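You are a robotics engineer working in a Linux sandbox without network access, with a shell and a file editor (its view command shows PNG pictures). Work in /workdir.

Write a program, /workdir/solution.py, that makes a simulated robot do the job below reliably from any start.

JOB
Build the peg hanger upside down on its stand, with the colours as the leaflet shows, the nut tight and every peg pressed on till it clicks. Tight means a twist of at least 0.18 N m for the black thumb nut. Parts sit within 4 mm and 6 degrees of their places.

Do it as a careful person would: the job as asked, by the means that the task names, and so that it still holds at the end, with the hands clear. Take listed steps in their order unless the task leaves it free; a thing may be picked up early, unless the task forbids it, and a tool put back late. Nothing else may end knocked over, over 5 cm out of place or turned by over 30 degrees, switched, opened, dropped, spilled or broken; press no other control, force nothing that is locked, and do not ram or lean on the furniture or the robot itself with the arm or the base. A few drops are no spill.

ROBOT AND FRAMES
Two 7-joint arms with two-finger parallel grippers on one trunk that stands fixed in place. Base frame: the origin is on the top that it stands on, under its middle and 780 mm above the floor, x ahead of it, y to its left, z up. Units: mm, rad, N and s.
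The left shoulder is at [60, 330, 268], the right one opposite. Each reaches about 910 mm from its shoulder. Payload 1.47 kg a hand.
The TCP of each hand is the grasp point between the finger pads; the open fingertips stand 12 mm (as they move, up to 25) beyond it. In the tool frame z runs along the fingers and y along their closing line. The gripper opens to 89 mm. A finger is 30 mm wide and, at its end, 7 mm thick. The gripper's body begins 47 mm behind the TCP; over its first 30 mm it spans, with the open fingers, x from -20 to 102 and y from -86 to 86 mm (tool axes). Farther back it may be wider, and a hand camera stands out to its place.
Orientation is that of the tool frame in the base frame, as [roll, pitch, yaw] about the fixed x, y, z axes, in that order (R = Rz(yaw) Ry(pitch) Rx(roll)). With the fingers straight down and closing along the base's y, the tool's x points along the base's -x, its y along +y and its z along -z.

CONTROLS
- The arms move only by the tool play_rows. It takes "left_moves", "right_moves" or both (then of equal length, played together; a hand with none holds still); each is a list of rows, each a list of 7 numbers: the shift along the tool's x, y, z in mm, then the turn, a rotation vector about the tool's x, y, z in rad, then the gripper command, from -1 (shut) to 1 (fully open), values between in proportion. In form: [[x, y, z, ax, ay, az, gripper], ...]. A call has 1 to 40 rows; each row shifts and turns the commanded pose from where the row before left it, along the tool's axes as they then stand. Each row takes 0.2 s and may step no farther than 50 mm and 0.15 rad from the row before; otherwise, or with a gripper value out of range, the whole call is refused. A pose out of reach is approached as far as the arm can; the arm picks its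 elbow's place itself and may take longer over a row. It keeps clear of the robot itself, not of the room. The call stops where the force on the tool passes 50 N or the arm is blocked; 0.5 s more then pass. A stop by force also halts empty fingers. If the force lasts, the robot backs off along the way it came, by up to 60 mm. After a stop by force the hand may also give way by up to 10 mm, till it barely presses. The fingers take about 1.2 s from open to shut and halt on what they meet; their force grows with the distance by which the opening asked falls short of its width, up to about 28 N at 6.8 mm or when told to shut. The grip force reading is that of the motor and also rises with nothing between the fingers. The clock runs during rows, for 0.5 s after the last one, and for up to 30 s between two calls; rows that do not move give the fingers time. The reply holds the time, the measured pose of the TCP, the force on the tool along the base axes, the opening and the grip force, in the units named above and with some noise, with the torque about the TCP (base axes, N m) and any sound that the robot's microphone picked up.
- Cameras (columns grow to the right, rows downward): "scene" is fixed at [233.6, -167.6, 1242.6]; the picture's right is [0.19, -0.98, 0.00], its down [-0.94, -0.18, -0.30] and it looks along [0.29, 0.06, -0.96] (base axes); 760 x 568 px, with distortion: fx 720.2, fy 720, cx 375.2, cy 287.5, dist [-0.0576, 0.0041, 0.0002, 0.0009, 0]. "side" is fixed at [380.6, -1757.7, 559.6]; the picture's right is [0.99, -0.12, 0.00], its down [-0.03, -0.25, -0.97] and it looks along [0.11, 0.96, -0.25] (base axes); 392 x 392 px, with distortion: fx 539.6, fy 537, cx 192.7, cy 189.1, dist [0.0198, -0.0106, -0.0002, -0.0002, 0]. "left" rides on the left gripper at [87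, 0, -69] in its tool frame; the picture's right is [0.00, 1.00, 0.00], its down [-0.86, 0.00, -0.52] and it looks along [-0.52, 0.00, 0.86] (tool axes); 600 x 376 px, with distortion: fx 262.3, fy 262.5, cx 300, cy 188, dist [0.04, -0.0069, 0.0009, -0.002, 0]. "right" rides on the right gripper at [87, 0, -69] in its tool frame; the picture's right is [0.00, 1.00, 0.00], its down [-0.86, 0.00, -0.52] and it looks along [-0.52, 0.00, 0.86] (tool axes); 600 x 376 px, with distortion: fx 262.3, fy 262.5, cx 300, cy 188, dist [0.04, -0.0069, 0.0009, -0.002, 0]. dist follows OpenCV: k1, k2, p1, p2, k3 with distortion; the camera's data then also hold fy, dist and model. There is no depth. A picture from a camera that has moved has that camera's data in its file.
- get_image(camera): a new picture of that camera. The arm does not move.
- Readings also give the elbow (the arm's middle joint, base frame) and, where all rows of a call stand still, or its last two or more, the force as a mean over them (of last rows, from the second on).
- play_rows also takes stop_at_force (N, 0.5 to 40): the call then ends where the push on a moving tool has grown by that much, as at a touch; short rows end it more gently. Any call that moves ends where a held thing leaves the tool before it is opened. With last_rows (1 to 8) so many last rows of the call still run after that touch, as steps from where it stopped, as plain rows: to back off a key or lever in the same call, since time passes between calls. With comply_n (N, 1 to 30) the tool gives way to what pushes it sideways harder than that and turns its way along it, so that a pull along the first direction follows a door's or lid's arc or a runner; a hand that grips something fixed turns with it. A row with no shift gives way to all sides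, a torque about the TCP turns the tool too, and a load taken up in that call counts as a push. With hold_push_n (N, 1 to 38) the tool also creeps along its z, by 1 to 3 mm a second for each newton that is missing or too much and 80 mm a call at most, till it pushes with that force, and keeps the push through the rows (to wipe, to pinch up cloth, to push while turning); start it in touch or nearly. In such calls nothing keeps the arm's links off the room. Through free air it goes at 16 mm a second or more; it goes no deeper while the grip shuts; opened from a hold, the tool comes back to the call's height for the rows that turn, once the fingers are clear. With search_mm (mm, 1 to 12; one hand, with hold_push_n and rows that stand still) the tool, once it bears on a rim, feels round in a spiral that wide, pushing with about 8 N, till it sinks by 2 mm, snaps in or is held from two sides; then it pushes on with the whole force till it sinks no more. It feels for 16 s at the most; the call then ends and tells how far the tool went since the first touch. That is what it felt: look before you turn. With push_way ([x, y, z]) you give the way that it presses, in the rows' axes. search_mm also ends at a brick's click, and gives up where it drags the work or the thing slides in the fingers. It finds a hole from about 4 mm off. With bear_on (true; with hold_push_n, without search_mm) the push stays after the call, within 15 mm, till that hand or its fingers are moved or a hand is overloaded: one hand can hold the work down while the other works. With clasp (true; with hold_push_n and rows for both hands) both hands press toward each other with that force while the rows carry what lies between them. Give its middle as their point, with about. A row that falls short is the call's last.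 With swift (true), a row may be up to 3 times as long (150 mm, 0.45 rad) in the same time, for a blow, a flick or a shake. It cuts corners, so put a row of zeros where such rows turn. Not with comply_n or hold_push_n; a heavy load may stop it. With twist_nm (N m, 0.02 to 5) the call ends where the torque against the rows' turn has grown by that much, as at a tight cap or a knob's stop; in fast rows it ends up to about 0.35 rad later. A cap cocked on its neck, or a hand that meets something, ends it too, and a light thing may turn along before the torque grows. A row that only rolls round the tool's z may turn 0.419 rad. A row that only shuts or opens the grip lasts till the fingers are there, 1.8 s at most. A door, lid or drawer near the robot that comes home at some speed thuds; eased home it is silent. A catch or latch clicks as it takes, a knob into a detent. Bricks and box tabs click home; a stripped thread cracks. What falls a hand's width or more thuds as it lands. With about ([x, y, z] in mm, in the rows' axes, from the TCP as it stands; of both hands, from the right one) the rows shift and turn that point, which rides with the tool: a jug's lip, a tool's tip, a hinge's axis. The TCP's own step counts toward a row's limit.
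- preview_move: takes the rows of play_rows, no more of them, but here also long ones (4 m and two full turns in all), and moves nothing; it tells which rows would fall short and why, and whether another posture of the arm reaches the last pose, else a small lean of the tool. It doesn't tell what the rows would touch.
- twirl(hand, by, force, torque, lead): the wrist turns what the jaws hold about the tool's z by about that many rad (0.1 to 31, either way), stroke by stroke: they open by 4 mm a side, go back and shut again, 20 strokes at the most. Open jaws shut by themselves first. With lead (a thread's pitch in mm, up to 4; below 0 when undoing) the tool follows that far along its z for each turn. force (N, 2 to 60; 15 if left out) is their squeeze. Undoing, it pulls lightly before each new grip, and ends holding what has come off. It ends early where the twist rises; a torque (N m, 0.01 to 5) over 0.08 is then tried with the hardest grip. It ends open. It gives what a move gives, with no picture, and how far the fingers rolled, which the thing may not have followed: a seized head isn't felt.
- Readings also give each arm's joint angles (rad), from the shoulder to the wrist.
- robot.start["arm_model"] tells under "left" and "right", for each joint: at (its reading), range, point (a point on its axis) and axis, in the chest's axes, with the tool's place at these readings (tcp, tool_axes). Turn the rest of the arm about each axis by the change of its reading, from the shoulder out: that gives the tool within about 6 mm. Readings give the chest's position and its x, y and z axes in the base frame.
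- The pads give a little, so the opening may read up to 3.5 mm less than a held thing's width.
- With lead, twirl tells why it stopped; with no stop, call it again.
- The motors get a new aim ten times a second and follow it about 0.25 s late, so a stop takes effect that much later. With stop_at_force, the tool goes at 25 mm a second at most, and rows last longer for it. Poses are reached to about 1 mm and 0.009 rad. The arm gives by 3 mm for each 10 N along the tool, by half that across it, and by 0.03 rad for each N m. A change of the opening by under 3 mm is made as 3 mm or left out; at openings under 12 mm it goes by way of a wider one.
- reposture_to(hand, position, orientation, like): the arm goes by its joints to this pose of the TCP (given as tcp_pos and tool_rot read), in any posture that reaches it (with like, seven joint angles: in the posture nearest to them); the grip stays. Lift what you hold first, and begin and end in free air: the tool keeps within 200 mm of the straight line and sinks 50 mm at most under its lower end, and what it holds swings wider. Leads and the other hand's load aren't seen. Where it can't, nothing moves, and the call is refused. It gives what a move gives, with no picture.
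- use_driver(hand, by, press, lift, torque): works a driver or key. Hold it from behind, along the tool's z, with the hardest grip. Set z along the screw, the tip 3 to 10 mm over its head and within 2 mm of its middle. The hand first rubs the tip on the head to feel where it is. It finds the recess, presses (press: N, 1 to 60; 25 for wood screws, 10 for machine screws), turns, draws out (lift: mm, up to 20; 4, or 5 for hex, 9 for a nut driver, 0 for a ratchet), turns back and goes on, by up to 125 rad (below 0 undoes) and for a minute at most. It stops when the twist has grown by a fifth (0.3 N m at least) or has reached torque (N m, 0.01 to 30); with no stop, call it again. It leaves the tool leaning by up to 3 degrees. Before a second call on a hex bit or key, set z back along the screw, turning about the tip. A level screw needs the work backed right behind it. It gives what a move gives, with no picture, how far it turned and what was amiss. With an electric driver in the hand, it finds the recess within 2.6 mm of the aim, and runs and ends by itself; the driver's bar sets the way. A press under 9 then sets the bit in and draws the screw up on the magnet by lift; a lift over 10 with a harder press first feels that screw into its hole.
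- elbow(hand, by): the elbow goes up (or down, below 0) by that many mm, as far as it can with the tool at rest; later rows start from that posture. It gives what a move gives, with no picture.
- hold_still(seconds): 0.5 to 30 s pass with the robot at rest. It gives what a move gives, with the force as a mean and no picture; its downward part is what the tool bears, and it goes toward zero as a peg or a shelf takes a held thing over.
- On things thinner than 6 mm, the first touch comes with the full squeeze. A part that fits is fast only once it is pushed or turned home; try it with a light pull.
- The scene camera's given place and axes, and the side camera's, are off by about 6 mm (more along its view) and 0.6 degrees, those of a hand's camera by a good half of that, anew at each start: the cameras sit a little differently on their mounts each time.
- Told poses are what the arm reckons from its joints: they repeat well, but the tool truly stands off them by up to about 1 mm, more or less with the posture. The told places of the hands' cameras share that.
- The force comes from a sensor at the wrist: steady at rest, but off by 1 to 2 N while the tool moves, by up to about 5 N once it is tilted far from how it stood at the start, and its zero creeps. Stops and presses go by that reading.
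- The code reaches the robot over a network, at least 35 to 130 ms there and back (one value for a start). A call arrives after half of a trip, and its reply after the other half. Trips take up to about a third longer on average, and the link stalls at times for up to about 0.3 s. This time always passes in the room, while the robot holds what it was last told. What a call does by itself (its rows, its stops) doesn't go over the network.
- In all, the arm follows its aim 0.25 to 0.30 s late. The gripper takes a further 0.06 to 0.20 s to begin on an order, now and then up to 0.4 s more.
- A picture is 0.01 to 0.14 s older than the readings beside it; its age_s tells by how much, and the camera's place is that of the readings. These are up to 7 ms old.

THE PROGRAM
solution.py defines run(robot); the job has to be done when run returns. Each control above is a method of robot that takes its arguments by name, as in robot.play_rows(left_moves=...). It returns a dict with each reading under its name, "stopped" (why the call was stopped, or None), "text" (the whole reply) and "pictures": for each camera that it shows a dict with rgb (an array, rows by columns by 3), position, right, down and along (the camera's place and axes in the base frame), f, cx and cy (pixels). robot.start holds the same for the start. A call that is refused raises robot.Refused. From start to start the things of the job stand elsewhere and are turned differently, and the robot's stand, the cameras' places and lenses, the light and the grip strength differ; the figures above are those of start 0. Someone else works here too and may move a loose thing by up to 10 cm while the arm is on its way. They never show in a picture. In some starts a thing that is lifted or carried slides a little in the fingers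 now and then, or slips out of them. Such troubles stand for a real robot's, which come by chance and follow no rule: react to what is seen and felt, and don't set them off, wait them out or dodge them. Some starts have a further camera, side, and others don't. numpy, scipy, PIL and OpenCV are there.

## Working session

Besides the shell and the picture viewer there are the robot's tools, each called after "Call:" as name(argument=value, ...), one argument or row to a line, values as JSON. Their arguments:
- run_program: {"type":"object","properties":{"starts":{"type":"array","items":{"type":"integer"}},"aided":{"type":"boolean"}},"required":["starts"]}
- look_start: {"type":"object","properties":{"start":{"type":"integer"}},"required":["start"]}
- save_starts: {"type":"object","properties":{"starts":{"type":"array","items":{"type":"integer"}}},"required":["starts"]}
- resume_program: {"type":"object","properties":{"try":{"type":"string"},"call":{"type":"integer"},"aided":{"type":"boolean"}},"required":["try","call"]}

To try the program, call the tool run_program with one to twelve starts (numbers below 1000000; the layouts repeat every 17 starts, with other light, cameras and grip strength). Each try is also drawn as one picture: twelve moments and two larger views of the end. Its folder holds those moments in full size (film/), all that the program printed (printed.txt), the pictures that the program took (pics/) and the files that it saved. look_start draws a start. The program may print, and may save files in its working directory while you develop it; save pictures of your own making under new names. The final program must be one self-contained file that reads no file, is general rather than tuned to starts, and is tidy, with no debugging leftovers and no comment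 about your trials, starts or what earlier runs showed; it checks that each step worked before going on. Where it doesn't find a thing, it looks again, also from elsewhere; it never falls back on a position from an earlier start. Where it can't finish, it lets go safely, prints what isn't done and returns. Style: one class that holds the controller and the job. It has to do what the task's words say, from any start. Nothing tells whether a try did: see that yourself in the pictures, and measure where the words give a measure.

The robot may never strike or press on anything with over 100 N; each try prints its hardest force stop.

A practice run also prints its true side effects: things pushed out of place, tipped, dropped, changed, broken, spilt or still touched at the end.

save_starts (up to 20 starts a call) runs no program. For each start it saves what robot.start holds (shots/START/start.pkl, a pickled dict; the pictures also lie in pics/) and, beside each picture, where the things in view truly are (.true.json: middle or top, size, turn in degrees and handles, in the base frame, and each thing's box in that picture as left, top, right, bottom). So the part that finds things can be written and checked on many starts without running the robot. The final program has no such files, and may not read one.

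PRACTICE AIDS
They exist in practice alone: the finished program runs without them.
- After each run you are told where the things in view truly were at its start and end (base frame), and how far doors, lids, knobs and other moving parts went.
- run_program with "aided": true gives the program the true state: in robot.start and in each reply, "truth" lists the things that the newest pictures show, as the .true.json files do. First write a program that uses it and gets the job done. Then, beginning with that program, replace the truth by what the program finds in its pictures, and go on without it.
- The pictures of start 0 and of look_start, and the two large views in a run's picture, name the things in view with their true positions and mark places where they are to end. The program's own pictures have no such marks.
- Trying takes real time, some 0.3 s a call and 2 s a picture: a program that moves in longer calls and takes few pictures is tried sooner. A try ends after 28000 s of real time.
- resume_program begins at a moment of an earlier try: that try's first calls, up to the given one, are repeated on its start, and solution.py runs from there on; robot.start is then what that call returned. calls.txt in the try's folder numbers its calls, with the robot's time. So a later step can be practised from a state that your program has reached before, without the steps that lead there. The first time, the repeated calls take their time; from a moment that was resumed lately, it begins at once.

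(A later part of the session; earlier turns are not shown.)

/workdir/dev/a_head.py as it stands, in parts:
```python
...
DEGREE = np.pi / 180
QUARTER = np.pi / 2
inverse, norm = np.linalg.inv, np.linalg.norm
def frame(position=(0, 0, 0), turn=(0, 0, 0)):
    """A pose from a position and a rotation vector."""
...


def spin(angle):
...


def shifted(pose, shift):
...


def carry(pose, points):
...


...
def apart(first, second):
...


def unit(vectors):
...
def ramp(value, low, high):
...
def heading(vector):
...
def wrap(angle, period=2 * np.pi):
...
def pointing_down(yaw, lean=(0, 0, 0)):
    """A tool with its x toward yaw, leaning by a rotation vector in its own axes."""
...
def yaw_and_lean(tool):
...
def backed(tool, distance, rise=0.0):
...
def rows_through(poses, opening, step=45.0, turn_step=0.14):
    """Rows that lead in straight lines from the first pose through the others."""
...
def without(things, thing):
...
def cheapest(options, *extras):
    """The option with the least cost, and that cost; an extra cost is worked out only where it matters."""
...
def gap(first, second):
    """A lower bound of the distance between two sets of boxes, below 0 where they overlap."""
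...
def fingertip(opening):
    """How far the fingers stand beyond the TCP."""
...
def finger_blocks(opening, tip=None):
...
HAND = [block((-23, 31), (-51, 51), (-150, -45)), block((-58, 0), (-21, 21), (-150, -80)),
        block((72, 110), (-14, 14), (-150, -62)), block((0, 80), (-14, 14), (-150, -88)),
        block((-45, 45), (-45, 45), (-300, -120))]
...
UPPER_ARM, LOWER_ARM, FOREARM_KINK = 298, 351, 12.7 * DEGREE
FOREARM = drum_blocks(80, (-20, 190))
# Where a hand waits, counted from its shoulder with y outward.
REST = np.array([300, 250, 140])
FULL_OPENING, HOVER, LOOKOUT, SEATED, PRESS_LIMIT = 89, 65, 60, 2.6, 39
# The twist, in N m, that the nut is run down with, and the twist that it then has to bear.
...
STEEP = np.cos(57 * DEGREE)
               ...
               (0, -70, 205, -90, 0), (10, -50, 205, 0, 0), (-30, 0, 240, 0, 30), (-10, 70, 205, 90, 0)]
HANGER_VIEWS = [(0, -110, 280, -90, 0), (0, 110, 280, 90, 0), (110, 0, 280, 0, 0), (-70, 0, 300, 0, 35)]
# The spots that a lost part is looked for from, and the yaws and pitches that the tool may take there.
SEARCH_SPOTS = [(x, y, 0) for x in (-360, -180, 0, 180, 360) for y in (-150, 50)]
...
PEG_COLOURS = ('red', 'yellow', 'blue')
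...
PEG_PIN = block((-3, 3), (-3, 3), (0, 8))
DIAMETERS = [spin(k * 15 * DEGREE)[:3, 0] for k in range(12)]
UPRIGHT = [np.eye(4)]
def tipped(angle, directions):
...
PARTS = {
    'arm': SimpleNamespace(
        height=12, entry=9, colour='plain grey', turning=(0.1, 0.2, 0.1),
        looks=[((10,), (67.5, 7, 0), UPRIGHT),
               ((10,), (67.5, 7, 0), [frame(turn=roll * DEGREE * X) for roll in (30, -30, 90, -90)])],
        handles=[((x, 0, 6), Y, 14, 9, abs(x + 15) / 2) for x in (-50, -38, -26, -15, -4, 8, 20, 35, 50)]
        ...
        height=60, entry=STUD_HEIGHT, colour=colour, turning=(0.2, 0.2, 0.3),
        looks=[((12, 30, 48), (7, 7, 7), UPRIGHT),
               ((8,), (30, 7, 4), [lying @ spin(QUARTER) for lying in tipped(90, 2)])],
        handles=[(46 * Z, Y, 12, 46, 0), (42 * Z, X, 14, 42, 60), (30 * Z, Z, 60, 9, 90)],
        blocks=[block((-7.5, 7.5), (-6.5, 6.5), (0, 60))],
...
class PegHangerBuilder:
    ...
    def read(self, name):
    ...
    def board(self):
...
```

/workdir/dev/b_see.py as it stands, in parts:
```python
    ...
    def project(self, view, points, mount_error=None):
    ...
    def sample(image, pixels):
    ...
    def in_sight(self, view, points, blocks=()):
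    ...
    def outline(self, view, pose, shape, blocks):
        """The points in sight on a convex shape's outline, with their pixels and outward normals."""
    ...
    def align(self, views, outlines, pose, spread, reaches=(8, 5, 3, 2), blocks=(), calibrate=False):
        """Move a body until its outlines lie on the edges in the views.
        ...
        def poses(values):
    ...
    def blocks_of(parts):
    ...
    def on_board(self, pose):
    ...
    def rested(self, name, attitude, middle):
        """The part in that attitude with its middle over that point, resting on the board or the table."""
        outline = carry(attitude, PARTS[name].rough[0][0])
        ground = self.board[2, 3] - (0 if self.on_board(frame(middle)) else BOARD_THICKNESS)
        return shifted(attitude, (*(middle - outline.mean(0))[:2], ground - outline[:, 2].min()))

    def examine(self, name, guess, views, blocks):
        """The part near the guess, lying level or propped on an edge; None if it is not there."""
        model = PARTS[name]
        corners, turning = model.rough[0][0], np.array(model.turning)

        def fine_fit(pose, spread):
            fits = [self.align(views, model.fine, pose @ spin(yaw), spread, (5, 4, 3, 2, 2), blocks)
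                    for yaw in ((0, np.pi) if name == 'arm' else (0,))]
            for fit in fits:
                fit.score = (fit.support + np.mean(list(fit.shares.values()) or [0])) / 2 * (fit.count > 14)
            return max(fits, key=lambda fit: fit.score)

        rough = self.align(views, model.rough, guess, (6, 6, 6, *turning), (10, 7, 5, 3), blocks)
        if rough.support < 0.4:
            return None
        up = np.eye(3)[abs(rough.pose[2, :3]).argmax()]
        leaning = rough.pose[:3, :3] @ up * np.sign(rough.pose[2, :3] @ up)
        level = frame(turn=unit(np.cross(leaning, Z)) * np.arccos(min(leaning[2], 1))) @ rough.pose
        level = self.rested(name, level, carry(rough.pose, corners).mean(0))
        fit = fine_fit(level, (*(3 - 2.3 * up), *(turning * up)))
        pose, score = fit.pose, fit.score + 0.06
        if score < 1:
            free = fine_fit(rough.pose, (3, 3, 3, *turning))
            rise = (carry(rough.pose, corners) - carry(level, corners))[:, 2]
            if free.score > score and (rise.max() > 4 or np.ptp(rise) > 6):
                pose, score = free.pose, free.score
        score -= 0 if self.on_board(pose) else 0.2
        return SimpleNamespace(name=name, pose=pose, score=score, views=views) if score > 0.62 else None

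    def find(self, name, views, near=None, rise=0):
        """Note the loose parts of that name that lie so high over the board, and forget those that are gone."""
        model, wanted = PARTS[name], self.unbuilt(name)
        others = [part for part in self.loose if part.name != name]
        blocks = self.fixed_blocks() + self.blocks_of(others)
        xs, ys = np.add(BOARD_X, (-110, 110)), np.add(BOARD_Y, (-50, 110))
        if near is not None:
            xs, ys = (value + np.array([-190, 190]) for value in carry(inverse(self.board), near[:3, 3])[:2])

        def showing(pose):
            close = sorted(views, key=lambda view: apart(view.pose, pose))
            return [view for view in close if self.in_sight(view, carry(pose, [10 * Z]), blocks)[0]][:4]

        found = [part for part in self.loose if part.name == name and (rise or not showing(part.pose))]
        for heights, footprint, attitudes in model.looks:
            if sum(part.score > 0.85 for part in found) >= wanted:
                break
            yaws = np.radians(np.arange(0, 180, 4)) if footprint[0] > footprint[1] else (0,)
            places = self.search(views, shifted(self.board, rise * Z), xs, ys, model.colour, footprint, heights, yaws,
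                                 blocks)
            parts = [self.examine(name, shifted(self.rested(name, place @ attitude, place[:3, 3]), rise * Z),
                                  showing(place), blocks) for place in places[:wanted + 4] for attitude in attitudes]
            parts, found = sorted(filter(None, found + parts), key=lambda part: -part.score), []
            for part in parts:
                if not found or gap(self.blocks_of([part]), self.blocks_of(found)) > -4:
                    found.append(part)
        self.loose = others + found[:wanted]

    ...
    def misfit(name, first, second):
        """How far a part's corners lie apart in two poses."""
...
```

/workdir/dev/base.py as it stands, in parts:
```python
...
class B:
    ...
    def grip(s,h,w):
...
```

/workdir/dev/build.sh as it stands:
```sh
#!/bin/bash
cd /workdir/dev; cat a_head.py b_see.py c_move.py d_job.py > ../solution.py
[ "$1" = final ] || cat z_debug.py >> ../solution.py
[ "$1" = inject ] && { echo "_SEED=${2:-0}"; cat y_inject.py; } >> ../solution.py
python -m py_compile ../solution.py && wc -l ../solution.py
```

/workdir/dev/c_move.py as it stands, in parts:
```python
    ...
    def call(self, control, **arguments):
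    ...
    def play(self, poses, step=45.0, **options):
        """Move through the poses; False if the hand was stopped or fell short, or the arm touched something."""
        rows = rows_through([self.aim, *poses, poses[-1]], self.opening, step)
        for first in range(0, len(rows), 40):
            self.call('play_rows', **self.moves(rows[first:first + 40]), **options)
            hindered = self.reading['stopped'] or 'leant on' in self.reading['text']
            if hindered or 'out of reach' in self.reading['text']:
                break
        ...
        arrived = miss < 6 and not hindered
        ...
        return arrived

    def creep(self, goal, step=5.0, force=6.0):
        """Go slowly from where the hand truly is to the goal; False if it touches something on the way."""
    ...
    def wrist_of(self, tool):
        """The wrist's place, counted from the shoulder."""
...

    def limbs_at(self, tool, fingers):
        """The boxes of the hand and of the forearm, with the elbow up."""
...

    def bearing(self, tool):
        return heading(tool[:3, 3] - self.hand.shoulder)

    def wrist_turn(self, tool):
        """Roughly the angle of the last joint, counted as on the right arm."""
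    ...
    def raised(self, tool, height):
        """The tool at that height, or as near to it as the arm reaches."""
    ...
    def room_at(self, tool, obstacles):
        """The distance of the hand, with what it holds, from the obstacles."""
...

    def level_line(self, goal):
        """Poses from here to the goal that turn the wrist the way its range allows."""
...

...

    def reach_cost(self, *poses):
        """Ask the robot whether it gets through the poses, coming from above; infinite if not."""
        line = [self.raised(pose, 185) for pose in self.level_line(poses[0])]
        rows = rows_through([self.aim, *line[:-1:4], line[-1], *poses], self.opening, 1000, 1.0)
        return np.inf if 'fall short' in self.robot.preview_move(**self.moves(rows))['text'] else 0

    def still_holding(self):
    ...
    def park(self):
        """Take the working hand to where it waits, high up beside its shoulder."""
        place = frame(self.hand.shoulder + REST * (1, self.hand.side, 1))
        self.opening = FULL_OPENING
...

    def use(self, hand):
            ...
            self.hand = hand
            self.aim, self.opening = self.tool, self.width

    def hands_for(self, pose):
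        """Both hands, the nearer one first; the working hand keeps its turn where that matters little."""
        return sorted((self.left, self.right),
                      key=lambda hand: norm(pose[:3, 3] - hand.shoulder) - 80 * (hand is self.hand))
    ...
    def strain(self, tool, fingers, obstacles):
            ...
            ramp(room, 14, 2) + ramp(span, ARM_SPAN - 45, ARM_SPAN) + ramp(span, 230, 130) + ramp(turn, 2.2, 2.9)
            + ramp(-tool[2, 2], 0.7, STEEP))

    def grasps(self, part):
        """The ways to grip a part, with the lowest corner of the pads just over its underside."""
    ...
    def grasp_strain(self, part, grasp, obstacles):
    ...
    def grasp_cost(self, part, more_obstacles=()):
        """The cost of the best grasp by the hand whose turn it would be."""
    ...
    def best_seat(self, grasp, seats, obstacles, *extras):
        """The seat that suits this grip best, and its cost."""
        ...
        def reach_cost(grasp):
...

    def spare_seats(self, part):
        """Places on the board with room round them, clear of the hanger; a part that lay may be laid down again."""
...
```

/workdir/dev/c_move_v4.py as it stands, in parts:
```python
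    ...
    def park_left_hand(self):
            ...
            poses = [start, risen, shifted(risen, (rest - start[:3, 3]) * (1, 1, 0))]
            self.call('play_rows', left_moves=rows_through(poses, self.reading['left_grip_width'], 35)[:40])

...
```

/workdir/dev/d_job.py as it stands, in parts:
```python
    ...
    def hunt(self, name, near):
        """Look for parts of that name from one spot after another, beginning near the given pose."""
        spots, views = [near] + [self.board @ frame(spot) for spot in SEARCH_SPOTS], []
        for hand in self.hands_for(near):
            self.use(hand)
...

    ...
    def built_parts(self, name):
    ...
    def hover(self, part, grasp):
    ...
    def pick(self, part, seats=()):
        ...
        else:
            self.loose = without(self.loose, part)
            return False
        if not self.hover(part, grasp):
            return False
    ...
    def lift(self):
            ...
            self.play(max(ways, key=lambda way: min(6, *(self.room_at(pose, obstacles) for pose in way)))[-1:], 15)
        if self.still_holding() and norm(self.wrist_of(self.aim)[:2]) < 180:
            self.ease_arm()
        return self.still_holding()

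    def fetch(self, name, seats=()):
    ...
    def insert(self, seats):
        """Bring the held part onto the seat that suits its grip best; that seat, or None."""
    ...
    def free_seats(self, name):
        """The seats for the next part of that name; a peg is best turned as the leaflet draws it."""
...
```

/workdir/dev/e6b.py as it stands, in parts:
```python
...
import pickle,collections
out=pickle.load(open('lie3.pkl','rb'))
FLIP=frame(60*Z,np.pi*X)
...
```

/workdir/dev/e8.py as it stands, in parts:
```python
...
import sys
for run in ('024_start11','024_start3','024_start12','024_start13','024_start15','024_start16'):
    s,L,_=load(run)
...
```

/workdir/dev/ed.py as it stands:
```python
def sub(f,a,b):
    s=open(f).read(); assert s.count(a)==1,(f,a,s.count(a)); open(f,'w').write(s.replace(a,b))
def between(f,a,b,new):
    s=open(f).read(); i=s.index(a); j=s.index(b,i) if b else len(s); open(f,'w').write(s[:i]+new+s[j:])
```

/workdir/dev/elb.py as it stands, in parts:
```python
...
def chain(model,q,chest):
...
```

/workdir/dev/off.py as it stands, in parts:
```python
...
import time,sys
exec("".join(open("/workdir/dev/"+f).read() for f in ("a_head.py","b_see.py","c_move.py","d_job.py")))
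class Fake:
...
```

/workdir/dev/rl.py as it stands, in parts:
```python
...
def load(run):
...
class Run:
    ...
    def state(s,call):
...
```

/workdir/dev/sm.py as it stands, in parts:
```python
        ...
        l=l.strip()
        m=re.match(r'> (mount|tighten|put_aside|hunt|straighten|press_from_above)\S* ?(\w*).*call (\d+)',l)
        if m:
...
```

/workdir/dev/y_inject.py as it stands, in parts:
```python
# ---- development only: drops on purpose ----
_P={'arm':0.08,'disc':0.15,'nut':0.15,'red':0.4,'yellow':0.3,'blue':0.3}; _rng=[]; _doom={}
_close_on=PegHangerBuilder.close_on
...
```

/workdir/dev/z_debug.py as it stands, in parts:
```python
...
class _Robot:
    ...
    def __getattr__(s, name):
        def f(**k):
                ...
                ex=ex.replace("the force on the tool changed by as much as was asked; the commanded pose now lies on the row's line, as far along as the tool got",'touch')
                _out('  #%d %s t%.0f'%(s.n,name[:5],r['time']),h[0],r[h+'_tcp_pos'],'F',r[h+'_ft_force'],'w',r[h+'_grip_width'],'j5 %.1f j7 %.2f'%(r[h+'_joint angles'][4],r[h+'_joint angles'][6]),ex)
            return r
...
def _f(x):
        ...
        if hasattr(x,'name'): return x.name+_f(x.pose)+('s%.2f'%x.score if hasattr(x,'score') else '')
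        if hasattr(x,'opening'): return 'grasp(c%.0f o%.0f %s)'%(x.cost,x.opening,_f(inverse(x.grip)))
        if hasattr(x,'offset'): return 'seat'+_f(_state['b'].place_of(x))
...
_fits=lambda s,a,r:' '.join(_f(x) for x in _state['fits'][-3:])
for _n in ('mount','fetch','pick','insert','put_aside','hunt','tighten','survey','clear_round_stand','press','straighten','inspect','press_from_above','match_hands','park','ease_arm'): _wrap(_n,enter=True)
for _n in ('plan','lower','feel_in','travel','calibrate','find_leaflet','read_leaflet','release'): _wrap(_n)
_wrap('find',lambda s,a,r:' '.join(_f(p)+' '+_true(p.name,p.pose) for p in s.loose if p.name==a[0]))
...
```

```bash
cd /workdir/dev; for f in a_head b_see c_move d_job; do cp $f.py ${f}_v5.py; done; cat > /tmp/p1.py <<'E'
import sys; sys.path.insert(0,'/workdir/dev')
from ed import sub,between
A,B,C,D=['/workdir/dev/%s.py'%f for f in('a_head','b_see','c_move','d_job')]
sub(A,"""# Where a hand waits, counted from its shoulder with y outward.
REST = np.array([300, 250, 140])
""","""# Where the hands wait, counted from their shoulders.
REST = {'left': (480, 70, 140), 'right': (440, -200, 140)}
""")
sub(A,"(110, 0, 280, 0, 0), (-70, 0, 300, 0, 35)]","(110, 0, 280, 0, 0), (-90, 40, 280, 140, 0)]")
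sub(A,"""DIAMETERS = [""","""# A lying peg looks much the same on its other side, and end for end.
END_FOR_END = frame(60 * Z, np.pi * X)
PEG_TWINS = [end @ spin(roll) for end in (np.eye(4), END_FOR_END) for roll in (0, QUARTER)]
DIAMETERS = [""")
sub(A,"""        looks=[((12, 30, 48), (7, 7, 7), UPRIGHT),
               ((8,), (30, 7, 4), [lying @ spin(QUARTER) for lying in tipped(90, 2)])],
""","""        looks=[((12, 30, 48), (7, 7, 7), UPRIGHT), ((8,), (30, 7, 4), tipped(90, 1))],
""")
between(B,"    def examine(self","    def find(self",'''    def settle(self, name, rough, views, blocks):
        """The part fitted closely to a rough pose, lying level or else propped on an edge."""
        model = PARTS[name]
        corners, turning = model.rough[0][0], np.array(model.turning)

        def fine_fit(pose, spread):
            fit = self.align(views, model.fine, pose, spread, (5, 4, 3, 2, 2), blocks)
            return fit.pose, (fit.support + np.mean(list(fit.shares.values()) or [0])) / 2 * (fit.count > 14)

        up = np.eye(3)[abs(rough[2, :3]).argmax()]
        leaning = rough[:3, :3] @ up * np.sign(rough[2, :3] @ up)
        level = frame(turn=unit(np.cross(leaning, Z)) * np.arccos(min(leaning[2], 1))) @ rough
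        level = self.rested(name, level, carry(rough, corners).mean(0))
        pose, score = fine_fit(level, (*(3 - 2.3 * up), *(turning * up)))
        score += 0.06
        rise = (carry(rough, corners) - carry(level, corners))[:, 2]
        if score < 1 and (rise.max() > 4 or np.ptp(rise) > 6):
            pose, score = max((pose, score), fine_fit(rough, (3, 3, 3, *turning)), key=lambda fit: fit[1])
        return SimpleNamespace(name=name, pose=pose, score=score - 0.2 * (not self.on_board(pose)), views=views)

    def socket_step(self, pose, views, blocks):
        """How sharply the shade changes where the round socket of a lying peg meets its leaves."""
        up, steps = pose[2, :3], []
        points = carry(pose, [[6 * up + aside * np.cross(up, Z) + along * Z for along in range(8, 17, 2)]
                              for aside in range(-4, 5)])
        for view in views:
            if self.in_sight(view, points.reshape(-1, 3), blocks).all():
                bends = np.diff(self.sample(view.rgb, self.project(view, points)), 2, axis=1)
                steps.append(norm(bends[:-2] + bends[1:-1] + bends[2:], axis=2).max(1).mean() / 3)
        return np.mean(steps or [15])

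    def examine(self, name, guess, views, blocks):
        """The part near the guess, the right way round; None if it is not there."""
        rough = self.align(views, PARTS[name].rough, guess, (6, 6, 6, *PARTS[name].turning), (10, 7, 5, 3), blocks)
        if rough.support < 0.4:
            return None
        lying_peg = name in PEG_COLOURS and abs(rough.pose[2, 2]) < 0.7
        twins = PEG_TWINS if lying_peg else UPRIGHT + [spin(np.pi)] * (name == 'arm')
        parts = [self.settle(name, rough.pose @ twin, views, blocks) for twin in twins]
        for part in parts * lying_peg:
            here, there = (self.socket_step(pose, views, blocks) for pose in (part.pose, part.pose @ END_FOR_END))
            part.score -= 0.3 * max(there - here, 0) / (there + here)
        best = max(parts, key=lambda part: part.score)
        return best if best.score > 0.62 else None

''')
sub(B,"part.score > 0.85 for part","part.score > 0.9 for part")
between(C,"    def limbs_at(self","    def bearing(self",'''    def forearm_at(self, tool):
        """The forearm's frame with the elbow up: it lies in the wrist, with its z along the housing."""
        wrist = self.wrist_of(tool)
        span = norm(wrist)
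        corner = np.arccos(np.clip((span ** 2 + LOWER_ARM ** 2 - UPPER_ARM ** 2) / (2 * span * LOWER_ARM), -1, 1))
        slope = corner + FOREARM_KINK - np.arcsin(wrist[2] / span)
        return frame(self.hand.shoulder + wrist, heading(wrist) * Z) @ frame(turn=(slope - QUARTER) * Y)

    def limbs_at(self, tool, fingers):
        return np.concatenate([carry(tool, HAND + fingers), carry(self.forearm_at(tool), FOREARM)])

''')
between(C,"    def level_line(self","    def reach_cost(self",'''    def arc_to(self, goal):
        """Poses from here round the shoulder to the goal that turn the wrist the way its range allows."""
        def polar(tool):
            yaw, lean = yaw_and_lean(tool)
            radius = norm((tool[:3, 3] - self.hand.shoulder)[:2])
            return np.array([self.bearing(tool), radius, tool[2, 3], self.wrist_turn(tool), *lean])

        first, last = polar(self.aim), polar(goal)
        joint = -self.hand.side * self.read('joint angles')[6]
        first[3] = joint + wrap(first[3] - joint)
        change = last - first
        count = int(max(apart(self.aim, goal) / 38, norm([change[0] - change[3], *change[4:]]) / 0.13)) + 2
        return [frame(self.hand.shoulder * (1, 1, 0), bearing * Z) @ frame((radius, 0, height))
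                @ pointing_down(-turn, lean) for bearing, radius, height, turn, *lean in np.linspace(first, last, count)]

    def cross(self, goal):
        """Go up and across, at the lowest clear height, to over the goal."""
        obstacles, arc = self.obstacles(), self.arc_to(goal)

        def tightness(route):
            return max(22 - min(self.room_at(pose, obstacles) for pose in route.poses), 0)

        routes = [SimpleNamespace(cost=height / 100, poses=[self.raised(pose, height) for pose in arc])
                  for height in (150, 185, 220, 255, 290, 340)]
        route, _ = cheapest(routes, tightness)
        arrived = self.play(route.poses[:1] + route.poses)
        self.raise_elbow()
        return arrived

    def raise_elbow(self):
        """Turns of the tool make the elbow drift aside, toward the wall and the work."""
        aside = carry(inverse(self.forearm_at(self.tool)), self.read('elbow'))[1]
        if abs(aside) > 80:
            self.call('elbow', hand=self.hand.name, by=200)

    @property
    def flipped(self):
        """Whether a steep lean has turned the wrist over, which leaves it little range."""
        return abs(self.read('joint angles')[4]) > 1.9

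    def ease_arm(self):
        """Hold the tool upright at an easy distance from the shoulder, with the wrist the right way up."""
        way = (self.aim[:3, 3] - self.hand.shoulder) * (1, 1, 0)
        place = self.aim[:3, 3] + unit(way) * np.clip(norm(way), 380, 600) - way
        if not self.flipped:
            self.cross(shifted(pointing_down(yaw_and_lean(self.aim)[0]), place))
            return
        self.play([self.raised(self.aim, 380)])
        like = [-self.hand.side * heading(way), 0, 0, 1.8, 0, 1.4, 0]
        self.call('reposture_to', hand=self.hand.name, position=[*place[:2], 380],
                  orientation=[np.pi, 0, heading(way)], like=like)
        self.aim = self.tool

    def travel(self, goal):
        """Go up, across and down to the goal; False if that fails or the load is lost."""
        loaded = bool(self.held)
        for attempt in range(3):
            if attempt or self.flipped:
                self.ease_arm()
            if self.cross(goal) and (apart(self.aim, goal) < 0.1 or self.play([goal], 30)):
                return True
            if loaded and not self.still_holding():
                break
        return False

''')
sub(C,"""        line = [self.raised(pose, 185) for pose in self.level_line(poses[0])]
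        rows = rows_through([self.aim, *line[:-1:4], line[-1], *poses], self.opening, 1000, 1.0)
""","""        arc = [self.raised(pose, 185) for pose in self.arc_to(poses[0])]
        rows = rows_through([self.aim, *arc[:-1:4], arc[-1], *poses], self.opening, 1000, 1.0)
""")
sub(C,"frame(self.hand.shoulder + REST * (1, self.hand.side, 1))","frame(self.hand.shoulder + REST[self.hand.name])")
sub(C,"high up beside its shoulder","high up and clear of the work")
sub(C,"""            self.aim, self.opening = self.tool, self.width

    def hands_for""","""            self.aim, self.opening = self.tool, self.width
        if self.flipped:
            self.ease_arm()

    def hands_for""")
sub(C,"""            + ramp(-tool[2, 2], 0.7, STEEP))
""","""            + ramp(-tool[2, 2], 0.7, STEEP) + 2 * ramp(-tool[:3, 2] @ self.forearm_at(tool)[:3, 2], 0.9, 0.99))
""")
sub(D,"""        spots, views = [near] + [self.board @ frame(spot) for spot in SEARCH_SPOTS], []
""","""        first = np.clip(carry(inverse(self.board), near[:3, 3]), min(SEARCH_SPOTS), max(SEARCH_SPOTS))
        spots, views = [self.board @ frame(spot) for spot in (first, *SEARCH_SPOTS)], []
""")
sub(D,"""            self.loose = without(self.loose, part)
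            return False
        if not self.hover(part, grasp):""","""            self.slide_out(part)
            return False
        if not self.hover(part, grasp):""")
sub(D,"""        if self.still_holding() and norm(self.wrist_of(self.aim)[:2]) < 180:
            self.ease_arm()
        return self.still_holding()
""",'''        if self.still_holding() and (self.flipped or norm(self.wrist_of(self.aim)[:2]) < 180):
            self.ease_arm()
        return self.still_holding()

    def slide_out(self, part):
        """Set shut fingertips on a part that open fingers cannot get at, and draw it to where there is room."""
        self.loose = without(self.loose, part)
        for hand in self.hands_for(part.pose):
            self.use(hand)
            slide = self.plan_slide(part)
            if slide:
                self.opening = 0
                if self.travel(backed(slide.tool, HOVER, 10)) and self.creep(backed(slide.tool, 0, 10)):
                    self.creep(backed(slide.tool, 0, -4), 2, 3)
                    self.creep(shifted(self.tool, slide.shift - Z), 5, 15)
                self.play([backed(self.tool, 0, 10), backed(self.tool, HOVER, 10)], 15)
                return
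''')
sub(C,"    def spare_seats(self",'''    def plan_slide(self, part):
        """The best way to draw a part along the board with shut fingertips; None if there is none."""
        obstacles, blocks, options = self.obstacles(), np.array(self.blocks_of([part])), []
        top = np.append(blocks.mean((0, 1))[:2], np.max(carry(part.pose, PARTS[part.name].rough[0][0])[:, 2]))
        for way, length in itertools.product(np.arange(16) * QUARTER / 4, (50, 90, 130)):
            shift = length * spin(way)[:3, 0]
            moved = SimpleNamespace(name=part.name, pose=shifted(part.pose, shift))
            room = gap(np.concatenate([blocks + share * shift for share in np.linspace(12 / length, 1, 12)]), obstacles)
            if room > 1 and self.on_board(frame(top + 1.4 * shift)) and top[2] < self.stand[2, 3]:
                cost = self.grasp_cost(moved) + length / 5 + 40 * ramp(room, 10, 1)
                for yaw, pitch in itertools.product(np.arange(12) * QUARTER / 3, np.radians([0, 25, -25, 40, 55])):
                    tool = pointing_down(yaw, pitch * Y)
                    edge = carry(tool, (-15 * np.sign(pitch), 0, fingertip(0)))
                    options.append(SimpleNamespace(cost=cost, shift=shift, tool=shifted(tool, top - edge)))

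        def strain(slide):
            return max(self.strain(shifted(slide.tool, share * slide.shift), finger_blocks(0), obstacles)
                       for share in (0, 0.3, 0.6, 1))

        return cheapest(options, strain, lambda slide: self.reach_cost(
            backed(slide.tool, HOVER, 10), slide.tool, shifted(slide.tool, slide.shift)))[0]

    def spare_seats(self''')
E
python /tmp/p1.py; sed -i "s/'match_hands','park','ease_arm')/'match_hands','park','ease_arm','slide_out')/; s/for _n in ('plan','lower'/for _n in ('plan','plan_slide','lower'/" z_debug.py
python - <<'E'
import sys; sys.path.insert(0,'/workdir/dev')
from ed import sub
sub('/workdir/dev/z_debug.py',"        if hasattr(x,'opening')","        if hasattr(x,'shift'): return 'slide(c%.0f %s %s)'%(x.cost,_f(x.tool),x.shift)\n        if hasattr(x,'opening')")
sub('/workdir/dev/z_debug.py',"""'j5 %.1f j7 %.2f'%(r[h+'_joint angles'][4],r[h+'_joint angles'][6])""","""'j',' '.join('%.1f'%x for x in r[h+'_joint angles'])""")
sub('/workdir/dev/sm.py',"(mount|tighten|put_aside|hunt|straighten|press_from_above)","(mount|tighten|put_aside|hunt|straighten|press_from_above|slide_out)")
E
./build.sh
cat > e11.py <<'E'
from rl import *
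import pickle,time
out=pickle.load(open('lie3.pkl','rb'));Rs={}
for r,name,pose,calls in out:
    R=Rs.get(r) or Rs.setdefault(r,Run(r)); o=[]
    for k in calls[:7]:
        b=R.state(k); v=R.view(k); b.loose=[]; b.built=[p for p in b.built]; b.needed[name]=len(b.built_parts(name))+1
        t=time.time(); b.needed[name]+=4; b.find(name,[v],pose)
        c=carry(pose,30*Z); ps=sorted(b.loose,key=lambda p:norm(carry(p.pose,30*Z)[:2]-c[:2]))
        if not ps or norm(carry(ps[0].pose,30*Z)[:2]-c[:2])>30: o.append('%d:none'%k); continue
        p=ps[0]; al=p.pose[:3,2]@pose[:3,2]; roll=abs(p.pose[:3,0]@pose[:3,0])
        o.append('%d:%.2f%s'%(k,p.score,'' if al>.98 and roll>.9 else '!UP' if p.pose[2,2]>.7 else '!END' if al<-.9 else '!ROLL' if al>.9 else '!?'))
    print(name[:3],'face' if abs(pose[2,0])>.7 else 'prof',' '.join(o),'%.1fs'%(time.time()-t))
E
python e11.py
```

```text
1632 ../solution.pyTraceback (most recent call last):
  File "/workdir/dev/e11.py", line 8, in <module>
    t=time.time(); b.needed[name]+=4; b.find(name,[v],pose)
                                      ~~~~~~^^^^^^^^^^^^^^^
  File "<string>", line 697, in find
  File "<string>", line 671, in examine
TypeError: can't multiply sequence by non-int of type 'numpy.bool'
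```

```bash
cd /workdir/dev; python - <<'E'
from ed import sub
sub('b_see.py',"for part in parts * lying_peg:","for part in parts if lying_peg else ():")
E
python e11.py
```

```text
yel face 299:none 301:0.97!END 304:0.83 314:none 316:0.96!END 319:0.75!END 344:0.97!END 0.6s
yel face 395:0.87!END 403:1.00!END 408:1.00 411:0.74!END 413:0.78!UP 416:0.68 418:0.80!UP 0.5s
yel prof 449:none 451:none 453:none 455:0.82!ROLL 457:none 459:none 461:none 0.5s
blu prof 449:0.68!ROLL 452:none 465:0.75!ROLL 467:0.65!? 470:none 535:none 538:0.83!ROLL 0.8s
blu face 465:1.06 467:0.72 470:0.78 473:0.90 498:none 530:1.00 535:0.80!END 0.7s
yel prof 330:none 332:none 334:none 336:1.02 338:none 341:none 365:none 1.2s
yel face 383:0.78!END 402:0.80!ROLL 404:0.75 434:0.75!END 437:0.83!END 449:0.94!END 455:0.77!END 0.7s
yel prof 449:0.95!UP 452:none 455:0.90!END 468:0.64!END 472:0.96 0.8s
yel prof 494:0.89!UP 0.4s
yel prof 515:none 0.4s
yel face 351:none 353:0.67 355:none 358:none 416:0.74!END 419:0.75!END 422:0.72!END 0.6s
yel face 466:none 468:none 470:0.74 472:0.96 475:1.01 0.6s
yel face 496:0.82 0.9s
yel face 517:0.82 0.8s
yel face 538:0.72 0.5s
yel face 569:0.71 575:none 577:none 579:0.66!END 581:0.65!END 584:0.73!END 0.6s
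yel face 608:none 0.3s
```

```bash
cd /workdir/dev; python - <<'E'
from ed import sub
sub('b_see.py',"""        outline = carry(attitude, PARTS[name].rough[0][0])
""","""        outline, centre = carry(attitude, PARTS[name].rough[0][0]), carry(attitude, PARTS[name].height / 2 * Z)
""")
sub('b_see.py',"(*(middle - outline.mean(0))[:2], ground","(*(middle - centre)[:2], ground")
sub('b_see.py',"self.rested(name, level, carry(rough, corners).mean(0))","self.rested(name, level, carry(rough, model.height / 2 * Z))")
E
python e11.py
```

```text
yel face 299:0.78 301:1.04 304:1.04 314:0.85 316:1.04 319:1.04 344:1.00!END 0.5s
yel face 395:1.06 403:1.06 408:1.02 411:0.99 413:1.06 416:1.06 418:1.01 0.5s
yel prof 449:1.06 451:1.06!ROLL 453:0.64!END 455:1.01 457:0.86!END 459:1.04 461:none 0.6s
blu prof 449:1.06 452:0.79!ROLL 465:1.06 467:0.97!ROLL 470:1.00 535:0.66!ROLL 538:0.95!END 0.6s
blu face 465:1.06 467:1.06 470:1.06 473:0.96 498:1.06 530:1.06!ROLL 535:1.05 0.6s
yel prof 330:none 332:none 334:0.85 336:1.00 338:0.96 341:0.83 365:0.96 1.2s
yel face 383:1.04 402:0.97 404:0.88 434:1.06 437:1.06 449:1.06 455:1.04 0.8s
yel prof 449:0.85!UP 452:0.99 455:1.06!ROLL 468:0.98 472:0.92 0.7s
yel prof 494:1.03 0.5s
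yel prof 515:1.04 0.5s
yel face 351:0.65!ROLL 353:1.04 355:0.79 358:1.04 416:1.03 419:1.02 422:1.06 0.5s
yel face 466:none 468:none 470:1.06 472:1.01 475:1.04 0.6s
yel face 496:0.99 0.6s
yel face 517:1.03 0.6s
yel face 538:1.06 0.4s
yel face 569:1.06 575:none 577:0.72 579:0.80 581:0.91 584:1.06 0.7s
yel face 608:none 0.3s
```

```bash
cd /workdir/dev; cat > e12.py <<'E'
from rl import *
import time
for run in ('024_start11','024_start3','024_start12','024_start13','024_start15','024_start16'):
    R=Run(run);b=R.state(0);old=list(b.loose)
    pics=[k for k in R.pics if R.L[k-1][1]['camera']=='right'][:11]
    vs=[R.view(k) for k in pics]; b.loose=[]; t=time.time()
    for n in b.needed: b.find(n,vs)
    d=[min(b.misfit(p.name,p.pose,q.pose) if p.name=='arm' else apart(p.pose,q.pose) for q in old if q.name==p.name) for p in b.loose]
    print(run,len(b.loose),'diff %.2f'%max(d),' '.join('%s%.2f'%(p.name[0],p.score) for p in b.loose),'%.0fs'%(time.time()-t))
# forearm model against j6
R=Run('024_start3');b=R.state(0);o=[]
for i,l in enumerate(R.L,1):
    if l[0]=='play_rows':
        b.hand=b.left if 'left_moves' in l[1] else b.right; b.reading=l[2]
        F=b.forearm_at(b.tool); aside=carry(inverse(F),b.read('elbow'))[1]
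        if abs(aside)<50: o.append((np.arccos(-b.tool[:3,2]@F[:3,2]),b.read('joint angles')[5]))
o=np.array(o);print(np.polyfit(*o.T,1),np.std(o[:,0]-o[:,1]),o[np.argsort(o[:,0])[:8]].T)
E
python e12.py; cat t9.py; cat t8.py
```

```text
024_start11 15 diff 0.13 a1.05 a1.03 a1.00 a1.00 d1.00 n0.92 r0.94 y1.05 y1.01 y1.00 y0.93 b1.05 b1.04 b1.00 b0.96 8s
024_start3 15 diff 239.30 a1.03 a1.03 a1.01 a1.00 d0.79 n1.03 r0.97 y0.99 y0.99 y0.97 y0.94 b1.06 b1.00 b1.00 b1.00 9s
024_start12 15 diff 271.91 a1.04 a1.03 a1.02 a1.00 d1.02 n0.95 r0.93 y0.99 y0.99 y0.97 y0.94 b1.06 b1.06 b1.00 b0.97 8s
024_start13 15 diff 0.04 a1.06 a1.04 a1.03 a0.99 d0.93 n0.70 r0.94 y1.01 y1.00 y0.96 y0.94 b1.05 b1.04 b0.99 b0.97 10s
024_start15 15 diff 237.69 a1.03 a1.01 a1.01 a1.00 d1.00 n0.98 r0.97 y0.98 y0.96 y0.93 y0.93 b1.05 b1.02 b0.98 b0.96 8s
024_start16 15 diff 0.22 a1.05 a1.05 a1.04 a1.03 d0.99 n1.00 r0.92 y1.01 y0.95 y0.92 y0.92 b1.03 b1.03 b0.96 b0.93 8s
[ 1.   -0.01] 0.016500313334155338 [[0.11 0.12 0.18 0.19 0.22 0.24 0.24 0.29]
 [0.15 0.12 0.23 0.19 0.23 0.23 0.23 0.27]]
from t8 import *
# planning for lying pegs with the hanger partly built
rng=np.random.default_rng(0)
def part(name,pose,seat=None): return SimpleNamespace(name=name,pose=pose,seat=seat,score=1,views=[])
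b.loose=[p for p in b.loose if p.name in PEG_COLOURS];b.pins=[carry(p.pose,PEG_PIN) for p in b.loose]
for name,count in (('arm',4),('disc',1),('nut',1),('red',1),('yellow',4),('blue',2)):
    for _ in range(count):
        s=b.free_seats(name)[0]
        if name=='nut': s.offset=frame(NUT_HEIGHT*Z,-QUARTER/2*Z)
        b.built.append(part(name,b.place_of(s),s))
        q=[p for p in b.loose if p.name==name]
        if q: b.loose=without(b.loose,q[0])
b.loose=b.loose[:1];b.reading=dict(b.reading)
stat={}
for i in range(int(sys.argv[1])):
    x,y=rng.uniform(-100,380),rng.uniform(-170,110)
    p=part('blue',b.rested('blue',spin(rng.uniform(0,6.3))@frame(turn=QUARTER*Y)@spin(QUARTER),carry(b.board,(x,y,0))))
    if gap(b.blocks_of([p]),b.obstacles())<0: continue
    t0=time.time();chain=[];b.hand=b.left
    for step in range(4):
        b.loose.append(p);seats=b.free_seats('blue')
        for h in b.hands_for(p.pose):
            b.hand=h;g=b.plan(p,seats);direct=bool(g);g=g or b.plan(p)
            if g: break
        b.loose=without(b.loose,p)
        if not g: chain.append('NONE');break
        t=p.pose@inverse(g.grip);chain.append('%s p%.0f w%.0f'%(h.name[0],yaw_and_lean(t)[1][1]/DEGREE,g.width))
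        if direct: chain.append('seat');break
        p.grip,p.width=g.grip,g.width
        b.reading[h.name+'_tcp_pos']=t[:3,3];b.aim=t
        s,c=b.best_seat(p,b.spare_seats(p),b.obstacles(),lambda s:np.inf if b.place_of(s)[2,2]<.5 and b.grasp_cost(SimpleNamespace(name='blue',pose=b.place_of(s)))>110 else 0)
        if s is None: chain.append('NOSPOT');break
        p.pose=b.place_of(s);chain.append(('up' if p.pose[2,2]>.9 else 'lie')+str(carry(inverse(b.board),p.pose[:3,3])[:2].round().tolist()))
    stat[len(chain)//2,chain[-1]]=stat.get((len(chain)//2,chain[-1]),0)+1
    if len(chain)!=2 or chain[-1]!='seat': print('(%.0f,%.0f)'%(x,y),*chain,'%.0fs'%(time.time()-t0))
print(stat)
from off import *
b,V,T,g,ok=setup(3);b.find_leaflet(V[:11]);b.robot.preview_move=lambda **k:{'text':''}
for n in PARTS: b.find(n,V[:11])
def show(t): y,l=yaw_and_lean(t);return '(%.0f,%.0f,%.0f y%.0f p%.0f span%.0f turn%.1f)'%(*t[:3,3],y/DEGREE,l[1]/DEGREE,norm(b.wrist_of(t)),b.wrist_turn(t))
if __name__=='__main__':
  for h in (b.right,b.left):
    b.hand=h;print(h.name)
    for p in STAND_VIEWS+HANGER_VIEWS:
        t=b.viewpoint(b.facing(b.stand),*p);print(' ',p,show(t),'raised %.0f'%((t@h.camera)[2,3]-b.board[2,3]-p[2]))
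    o=[]
    for s in SEARCH_SPOTS:
        sp=b.board@frame(s);opts=[SimpleNamespace(cost=i,tool=b.viewpoint(b.facing(sp),0,0,SEARCH_HEIGHT,*a)) for i,a in enumerate(SEARCH_ATTITUDES)]
        best,c=cheapest(opts,lambda o:b.strain(o.tool,[],b.obstacles()));o.append((s[:2],best and best.cost,round(min(c,999))))
    print(o)
    for p in b.loose:
        if p.name in PEG_COLOURS:
            g=b.plan(p);print('  ',p.name,p.pose[:2,3].round(),g and show(p.pose@inverse(g.grip)),'%.0f'%b.grasp_cost(p))
```

```bash
cd /workdir/dev; python t8.py | grep -v '^   ' | cut -c1-330; python - <<'E'
from ed import sub
sub('t9.py',"@spin(QUARTER),carry","@spin(QUARTER*(i%2)),carry")
sub('t9.py',"        if not g: chain.append('NONE');break\n","""        if not g:
            for h in b.hands_for(p.pose):
                b.hand=h;sl=b.plan_slide(p)
                if sl: break
            if not sl: chain.append('NONE');break
            chain+=['SLIDE','%s%.0f p%.0f'%(h.name[0],norm(sl.shift),yaw_and_lean(sl.tool)[1][1]/DEGREE)];p.pose=shifted(p.pose,sl.shift);continue
""")
sub('t9.py',"range(4):\n        b.loose.append","range(5):\n        b.loose.append")
E
timeout 550 python t9.py 40
```

```text
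right
  (-40, -60, 320, 0, 10) (431,-150,246 y34 p10 span361 turn-0.1) raised 0
  (-110, 20, 310, 90, 15) (425,-137,230 y124 p15 span404 turn-1.7) raised 0
  (60, -90, 310, -90, 15) (554,-24,230 y-56 p15 span544 turn1.5) raised 0
  (-70, -20, 205, -140, 0) (467,-10,175 y-106 p0 span468 turn2.5) raised 30
  (0, -70, 205, -90, 0) (481,-24,145 y-56 p0 span462 turn1.6) raised 0
  (10, -50, 205, 0, 0) (455,-122,145 y34 p0 span391 turn-0.1) raised 0
  (-30, 0, 240, 0, 30) (432,-77,146 y34 p30 span267 turn0.0) raised 0
  (-10, 70, 205, 90, 0) (491,-57,145 y124 p0 span452 turn-1.6) raised 0
  (0, -110, 280, -90, 0) (504,-57,220 y-56 p0 span487 turn1.5) raised 0
  (0, 110, 280, 90, 0) (477,-18,220 y124 p0 span487 turn-1.5) raised 0
  (110, 0, 280, 0, 0) (510,-24,220 y34 p0 span509 turn0.0) raised 0
  (-90, 40, 280, 140, 0) (479,-64,220 y174 p0 span465 turn-2.5) raised 0
[((-360, -150), 2, 2), ((-360, 50), 2, 7), ((-180, -150), 2, 2), ((-180, 50), 2, 2), ((0, -150), 2, 2), ((0, 50), 2, 2), ((180, -150), 0, 0), ((180, 50), 0, 0), ((360, -150), None, 999), ((360, 50), None, 999)]
left
  (-40, -60, 320, 0, 10) (365,-9,245 y-41 p10 span397 turn-0.1) raised 0
  (-110, 20, 310, 90, 15) (377,-1,229 y49 p15 span443 turn-1.7) raised 0
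  (60, -90, 310, -90, 15) (521,-94,229 y-131 p15 span586 turn1.5) raised 0
  (-70, -20, 205, -140, 0) (512,-8,174 y179 p0 span512 turn2.5) raised 30
  (0, -70, 205, -90, 0) (502,-24,144 y-131 p0 span505 turn1.6) raised 0
  (10, -50, 205, 0, 0) (399,-25,144 y-41 p0 span433 turn-0.1) raised 0
  (-30, 0, 240, 0, 30) (437,8,190 y-41 p30 span321 turn-0.0) raised 45
  (-10, 70, 205, 90, 0) (472,-44,144 y49 p0 span496 turn-1.6) raised 0
  (0, -110, 280, -90, 0) (476,-55,219 y-131 p0 span529 turn1.5) raised 0
  (0, 110, 280, 90, 0) (505,-20,219 y49 p0 span529 turn-1.5) raised 0
  (110, 0, 280, 0, 0) (508,-52,219 y-41 p0 span550 turn-0.0) raised 0
  (-90, 40, 280, 140, 0) (462,-35,219 y99 p0 span508 turn-2.5) raised 0
[((-360, -150), 0, 0), ((-360, 50), 2, 2), ((-180, -150), 0, 0), ((-180, 50), 2, 2), ((0, -150), 0, 0), ((0, 50), 2, 2), ((180, -150), 0, 0), ((180, 50), 2, 2), ((360, -150), 1, 3), ((360, 50), 4, 4)]
(191,34) l p-20 w12 lie[-184.0, -29.0] r p34 w12 seat 1s
(349,58) l p-0 w14 lie[-162.0, -59.0] r p46 w14 seat 1s
(312,-161) l p34 w60 lie[-168.0, -101.0] r p46 w12 seat 1s
(-16,72) NONE 3s
(195,-63) l p10 w12 lie[-162.0, -60.0] r p46 w12 seat 1s
(371,22) NONE 2s
(230,-61) l p10 w12 lie[-162.0, -58.0] r p46 w12 seat 1s
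(133,79) l p-20 w12 lie[-164.0, -72.0] r p46 w12 seat 1s
(72,-10) SLIDE l50 p40 l p-0 w14 lie[-165.0, -47.0] r p46 w14 seat 11s
(327,-106) l p34 w60 lie[-171.0, -99.0] r p46 w14 seat 1s
(-60,63) NONE 7s
(15,75) NONE 5s
(61,-128) r p-10 w60 lie[-163.0, -129.0] r p46 w12 seat 1s
(282,-105) l p34 w14 lie[-197.0, -43.0] r p46 w14 seat 1s
(94,-114) r p34 w60 lie[-157.0, -144.0] r p46 w12 seat 2s
(104,4) l p-0 w14 lie[-162.0, -60.0] r p46 w14 seat 1s
(355,-41) l p20 w60 lie[-162.0, -148.0] r p46 w12 seat 1s
(139,-22) l p20 w14 lie[-163.0, -53.0] r p46 w14 seat 1s
(99,36) l p-30 w60 lie[-199.0, -29.0] r p34 w12 seat 1s
(347,-138) l p34 w60 lie[-168.0, -101.0] r p46 w14 seat 1s
(345,101) l p-0 w12 lie[-162.0, -57.0] r p46 w12 seat 1s
(315,105) l p-0 w14 lie[-166.0, -45.0] r p46 w14 seat 1s
(159,-46) l p-0 w14 lie[-164.0, -49.0] r p46 w14 seat 1s
(-86,31) SLIDE r130 p-25 r p34 w14 seat 4s
(264,-26) l p10 w12 lie[-164.0, -50.0] r p46 w12 seat 1s
{(2, 'seat'): 20, (0, 'NONE'): 4, (3, 'seat'): 1, (1, 'seat'): 2}
```

```bash
cd /workdir/dev; sed -n '1,/^b.loose=b.loose\[:1\]/p' t9.py > t10.py; cat >> t10.py <<'E'
for x,y in ((230,-61),(264,-26),(330,0),(159,-46),(-200,-60)):
  o=[]
  for yaw in range(0,360,30):
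    p=part('blue',b.rested('blue',b.board@spin(yaw*DEGREE)@frame(turn=QUARTER*Y),carry(b.board,(x,y,0))))
    r=''
    for h in (b.left,b.right):
        b.hand=h;obs=b.obstacles()
        gs=[g for g in b.grasps(p) if g.grip[2,2]<-STEEP]
        g,c=cheapest(gs,lambda g:b.grasp_strain(p,g,obs))
        if g:
            s,c2=b.best_seat(g,b.free_seats('blue'),obs)
            r+='%s%.0f%s'%(h.name[0],c,'s%.0f'%c2 if s else '')
    o.append('%d:%s'%(yaw,r or '-'))
  print((x,y),*o)
E
python t10.py
```

```text
(230, -61) 0:- 30:l40s77 60:l26s77 90:- 120:- 150:l23s77 180:- 210:r40s27 240:- 270:- 300:- 330:-
(264, -26) 0:- 30:l57s50 60:l122s77 90:- 120:- 150:- 180:l42s77 210:l123s61 240:- 270:- 300:- 330:-
(330, 0) 0:- 30:- 60:l17s77 90:- 120:- 150:- 180:l111s77 210:l51s77 240:- 270:- 300:- 330:-
(159, -46) 0:- 30:l17s77 60:l44s77 90:r48s27 120:- 150:- 180:- 210:- 240:- 270:- 300:- 330:-
(-200, -60) 0:- 30:l33s77r33s27 60:r32s27 90:r17s27 120:r35s27 150:l17s77r42s27 180:l40s77r38s27 210:r20s27 240:r17s27 270:r17s27 300:r49s27 330:-
```

```bash
cd /workdir/dev; sed -i "s/'arm':0.08/'arm':0.03/" y_inject.py; ./build.sh inject 0
```

```text
1659 ../solution.py
```

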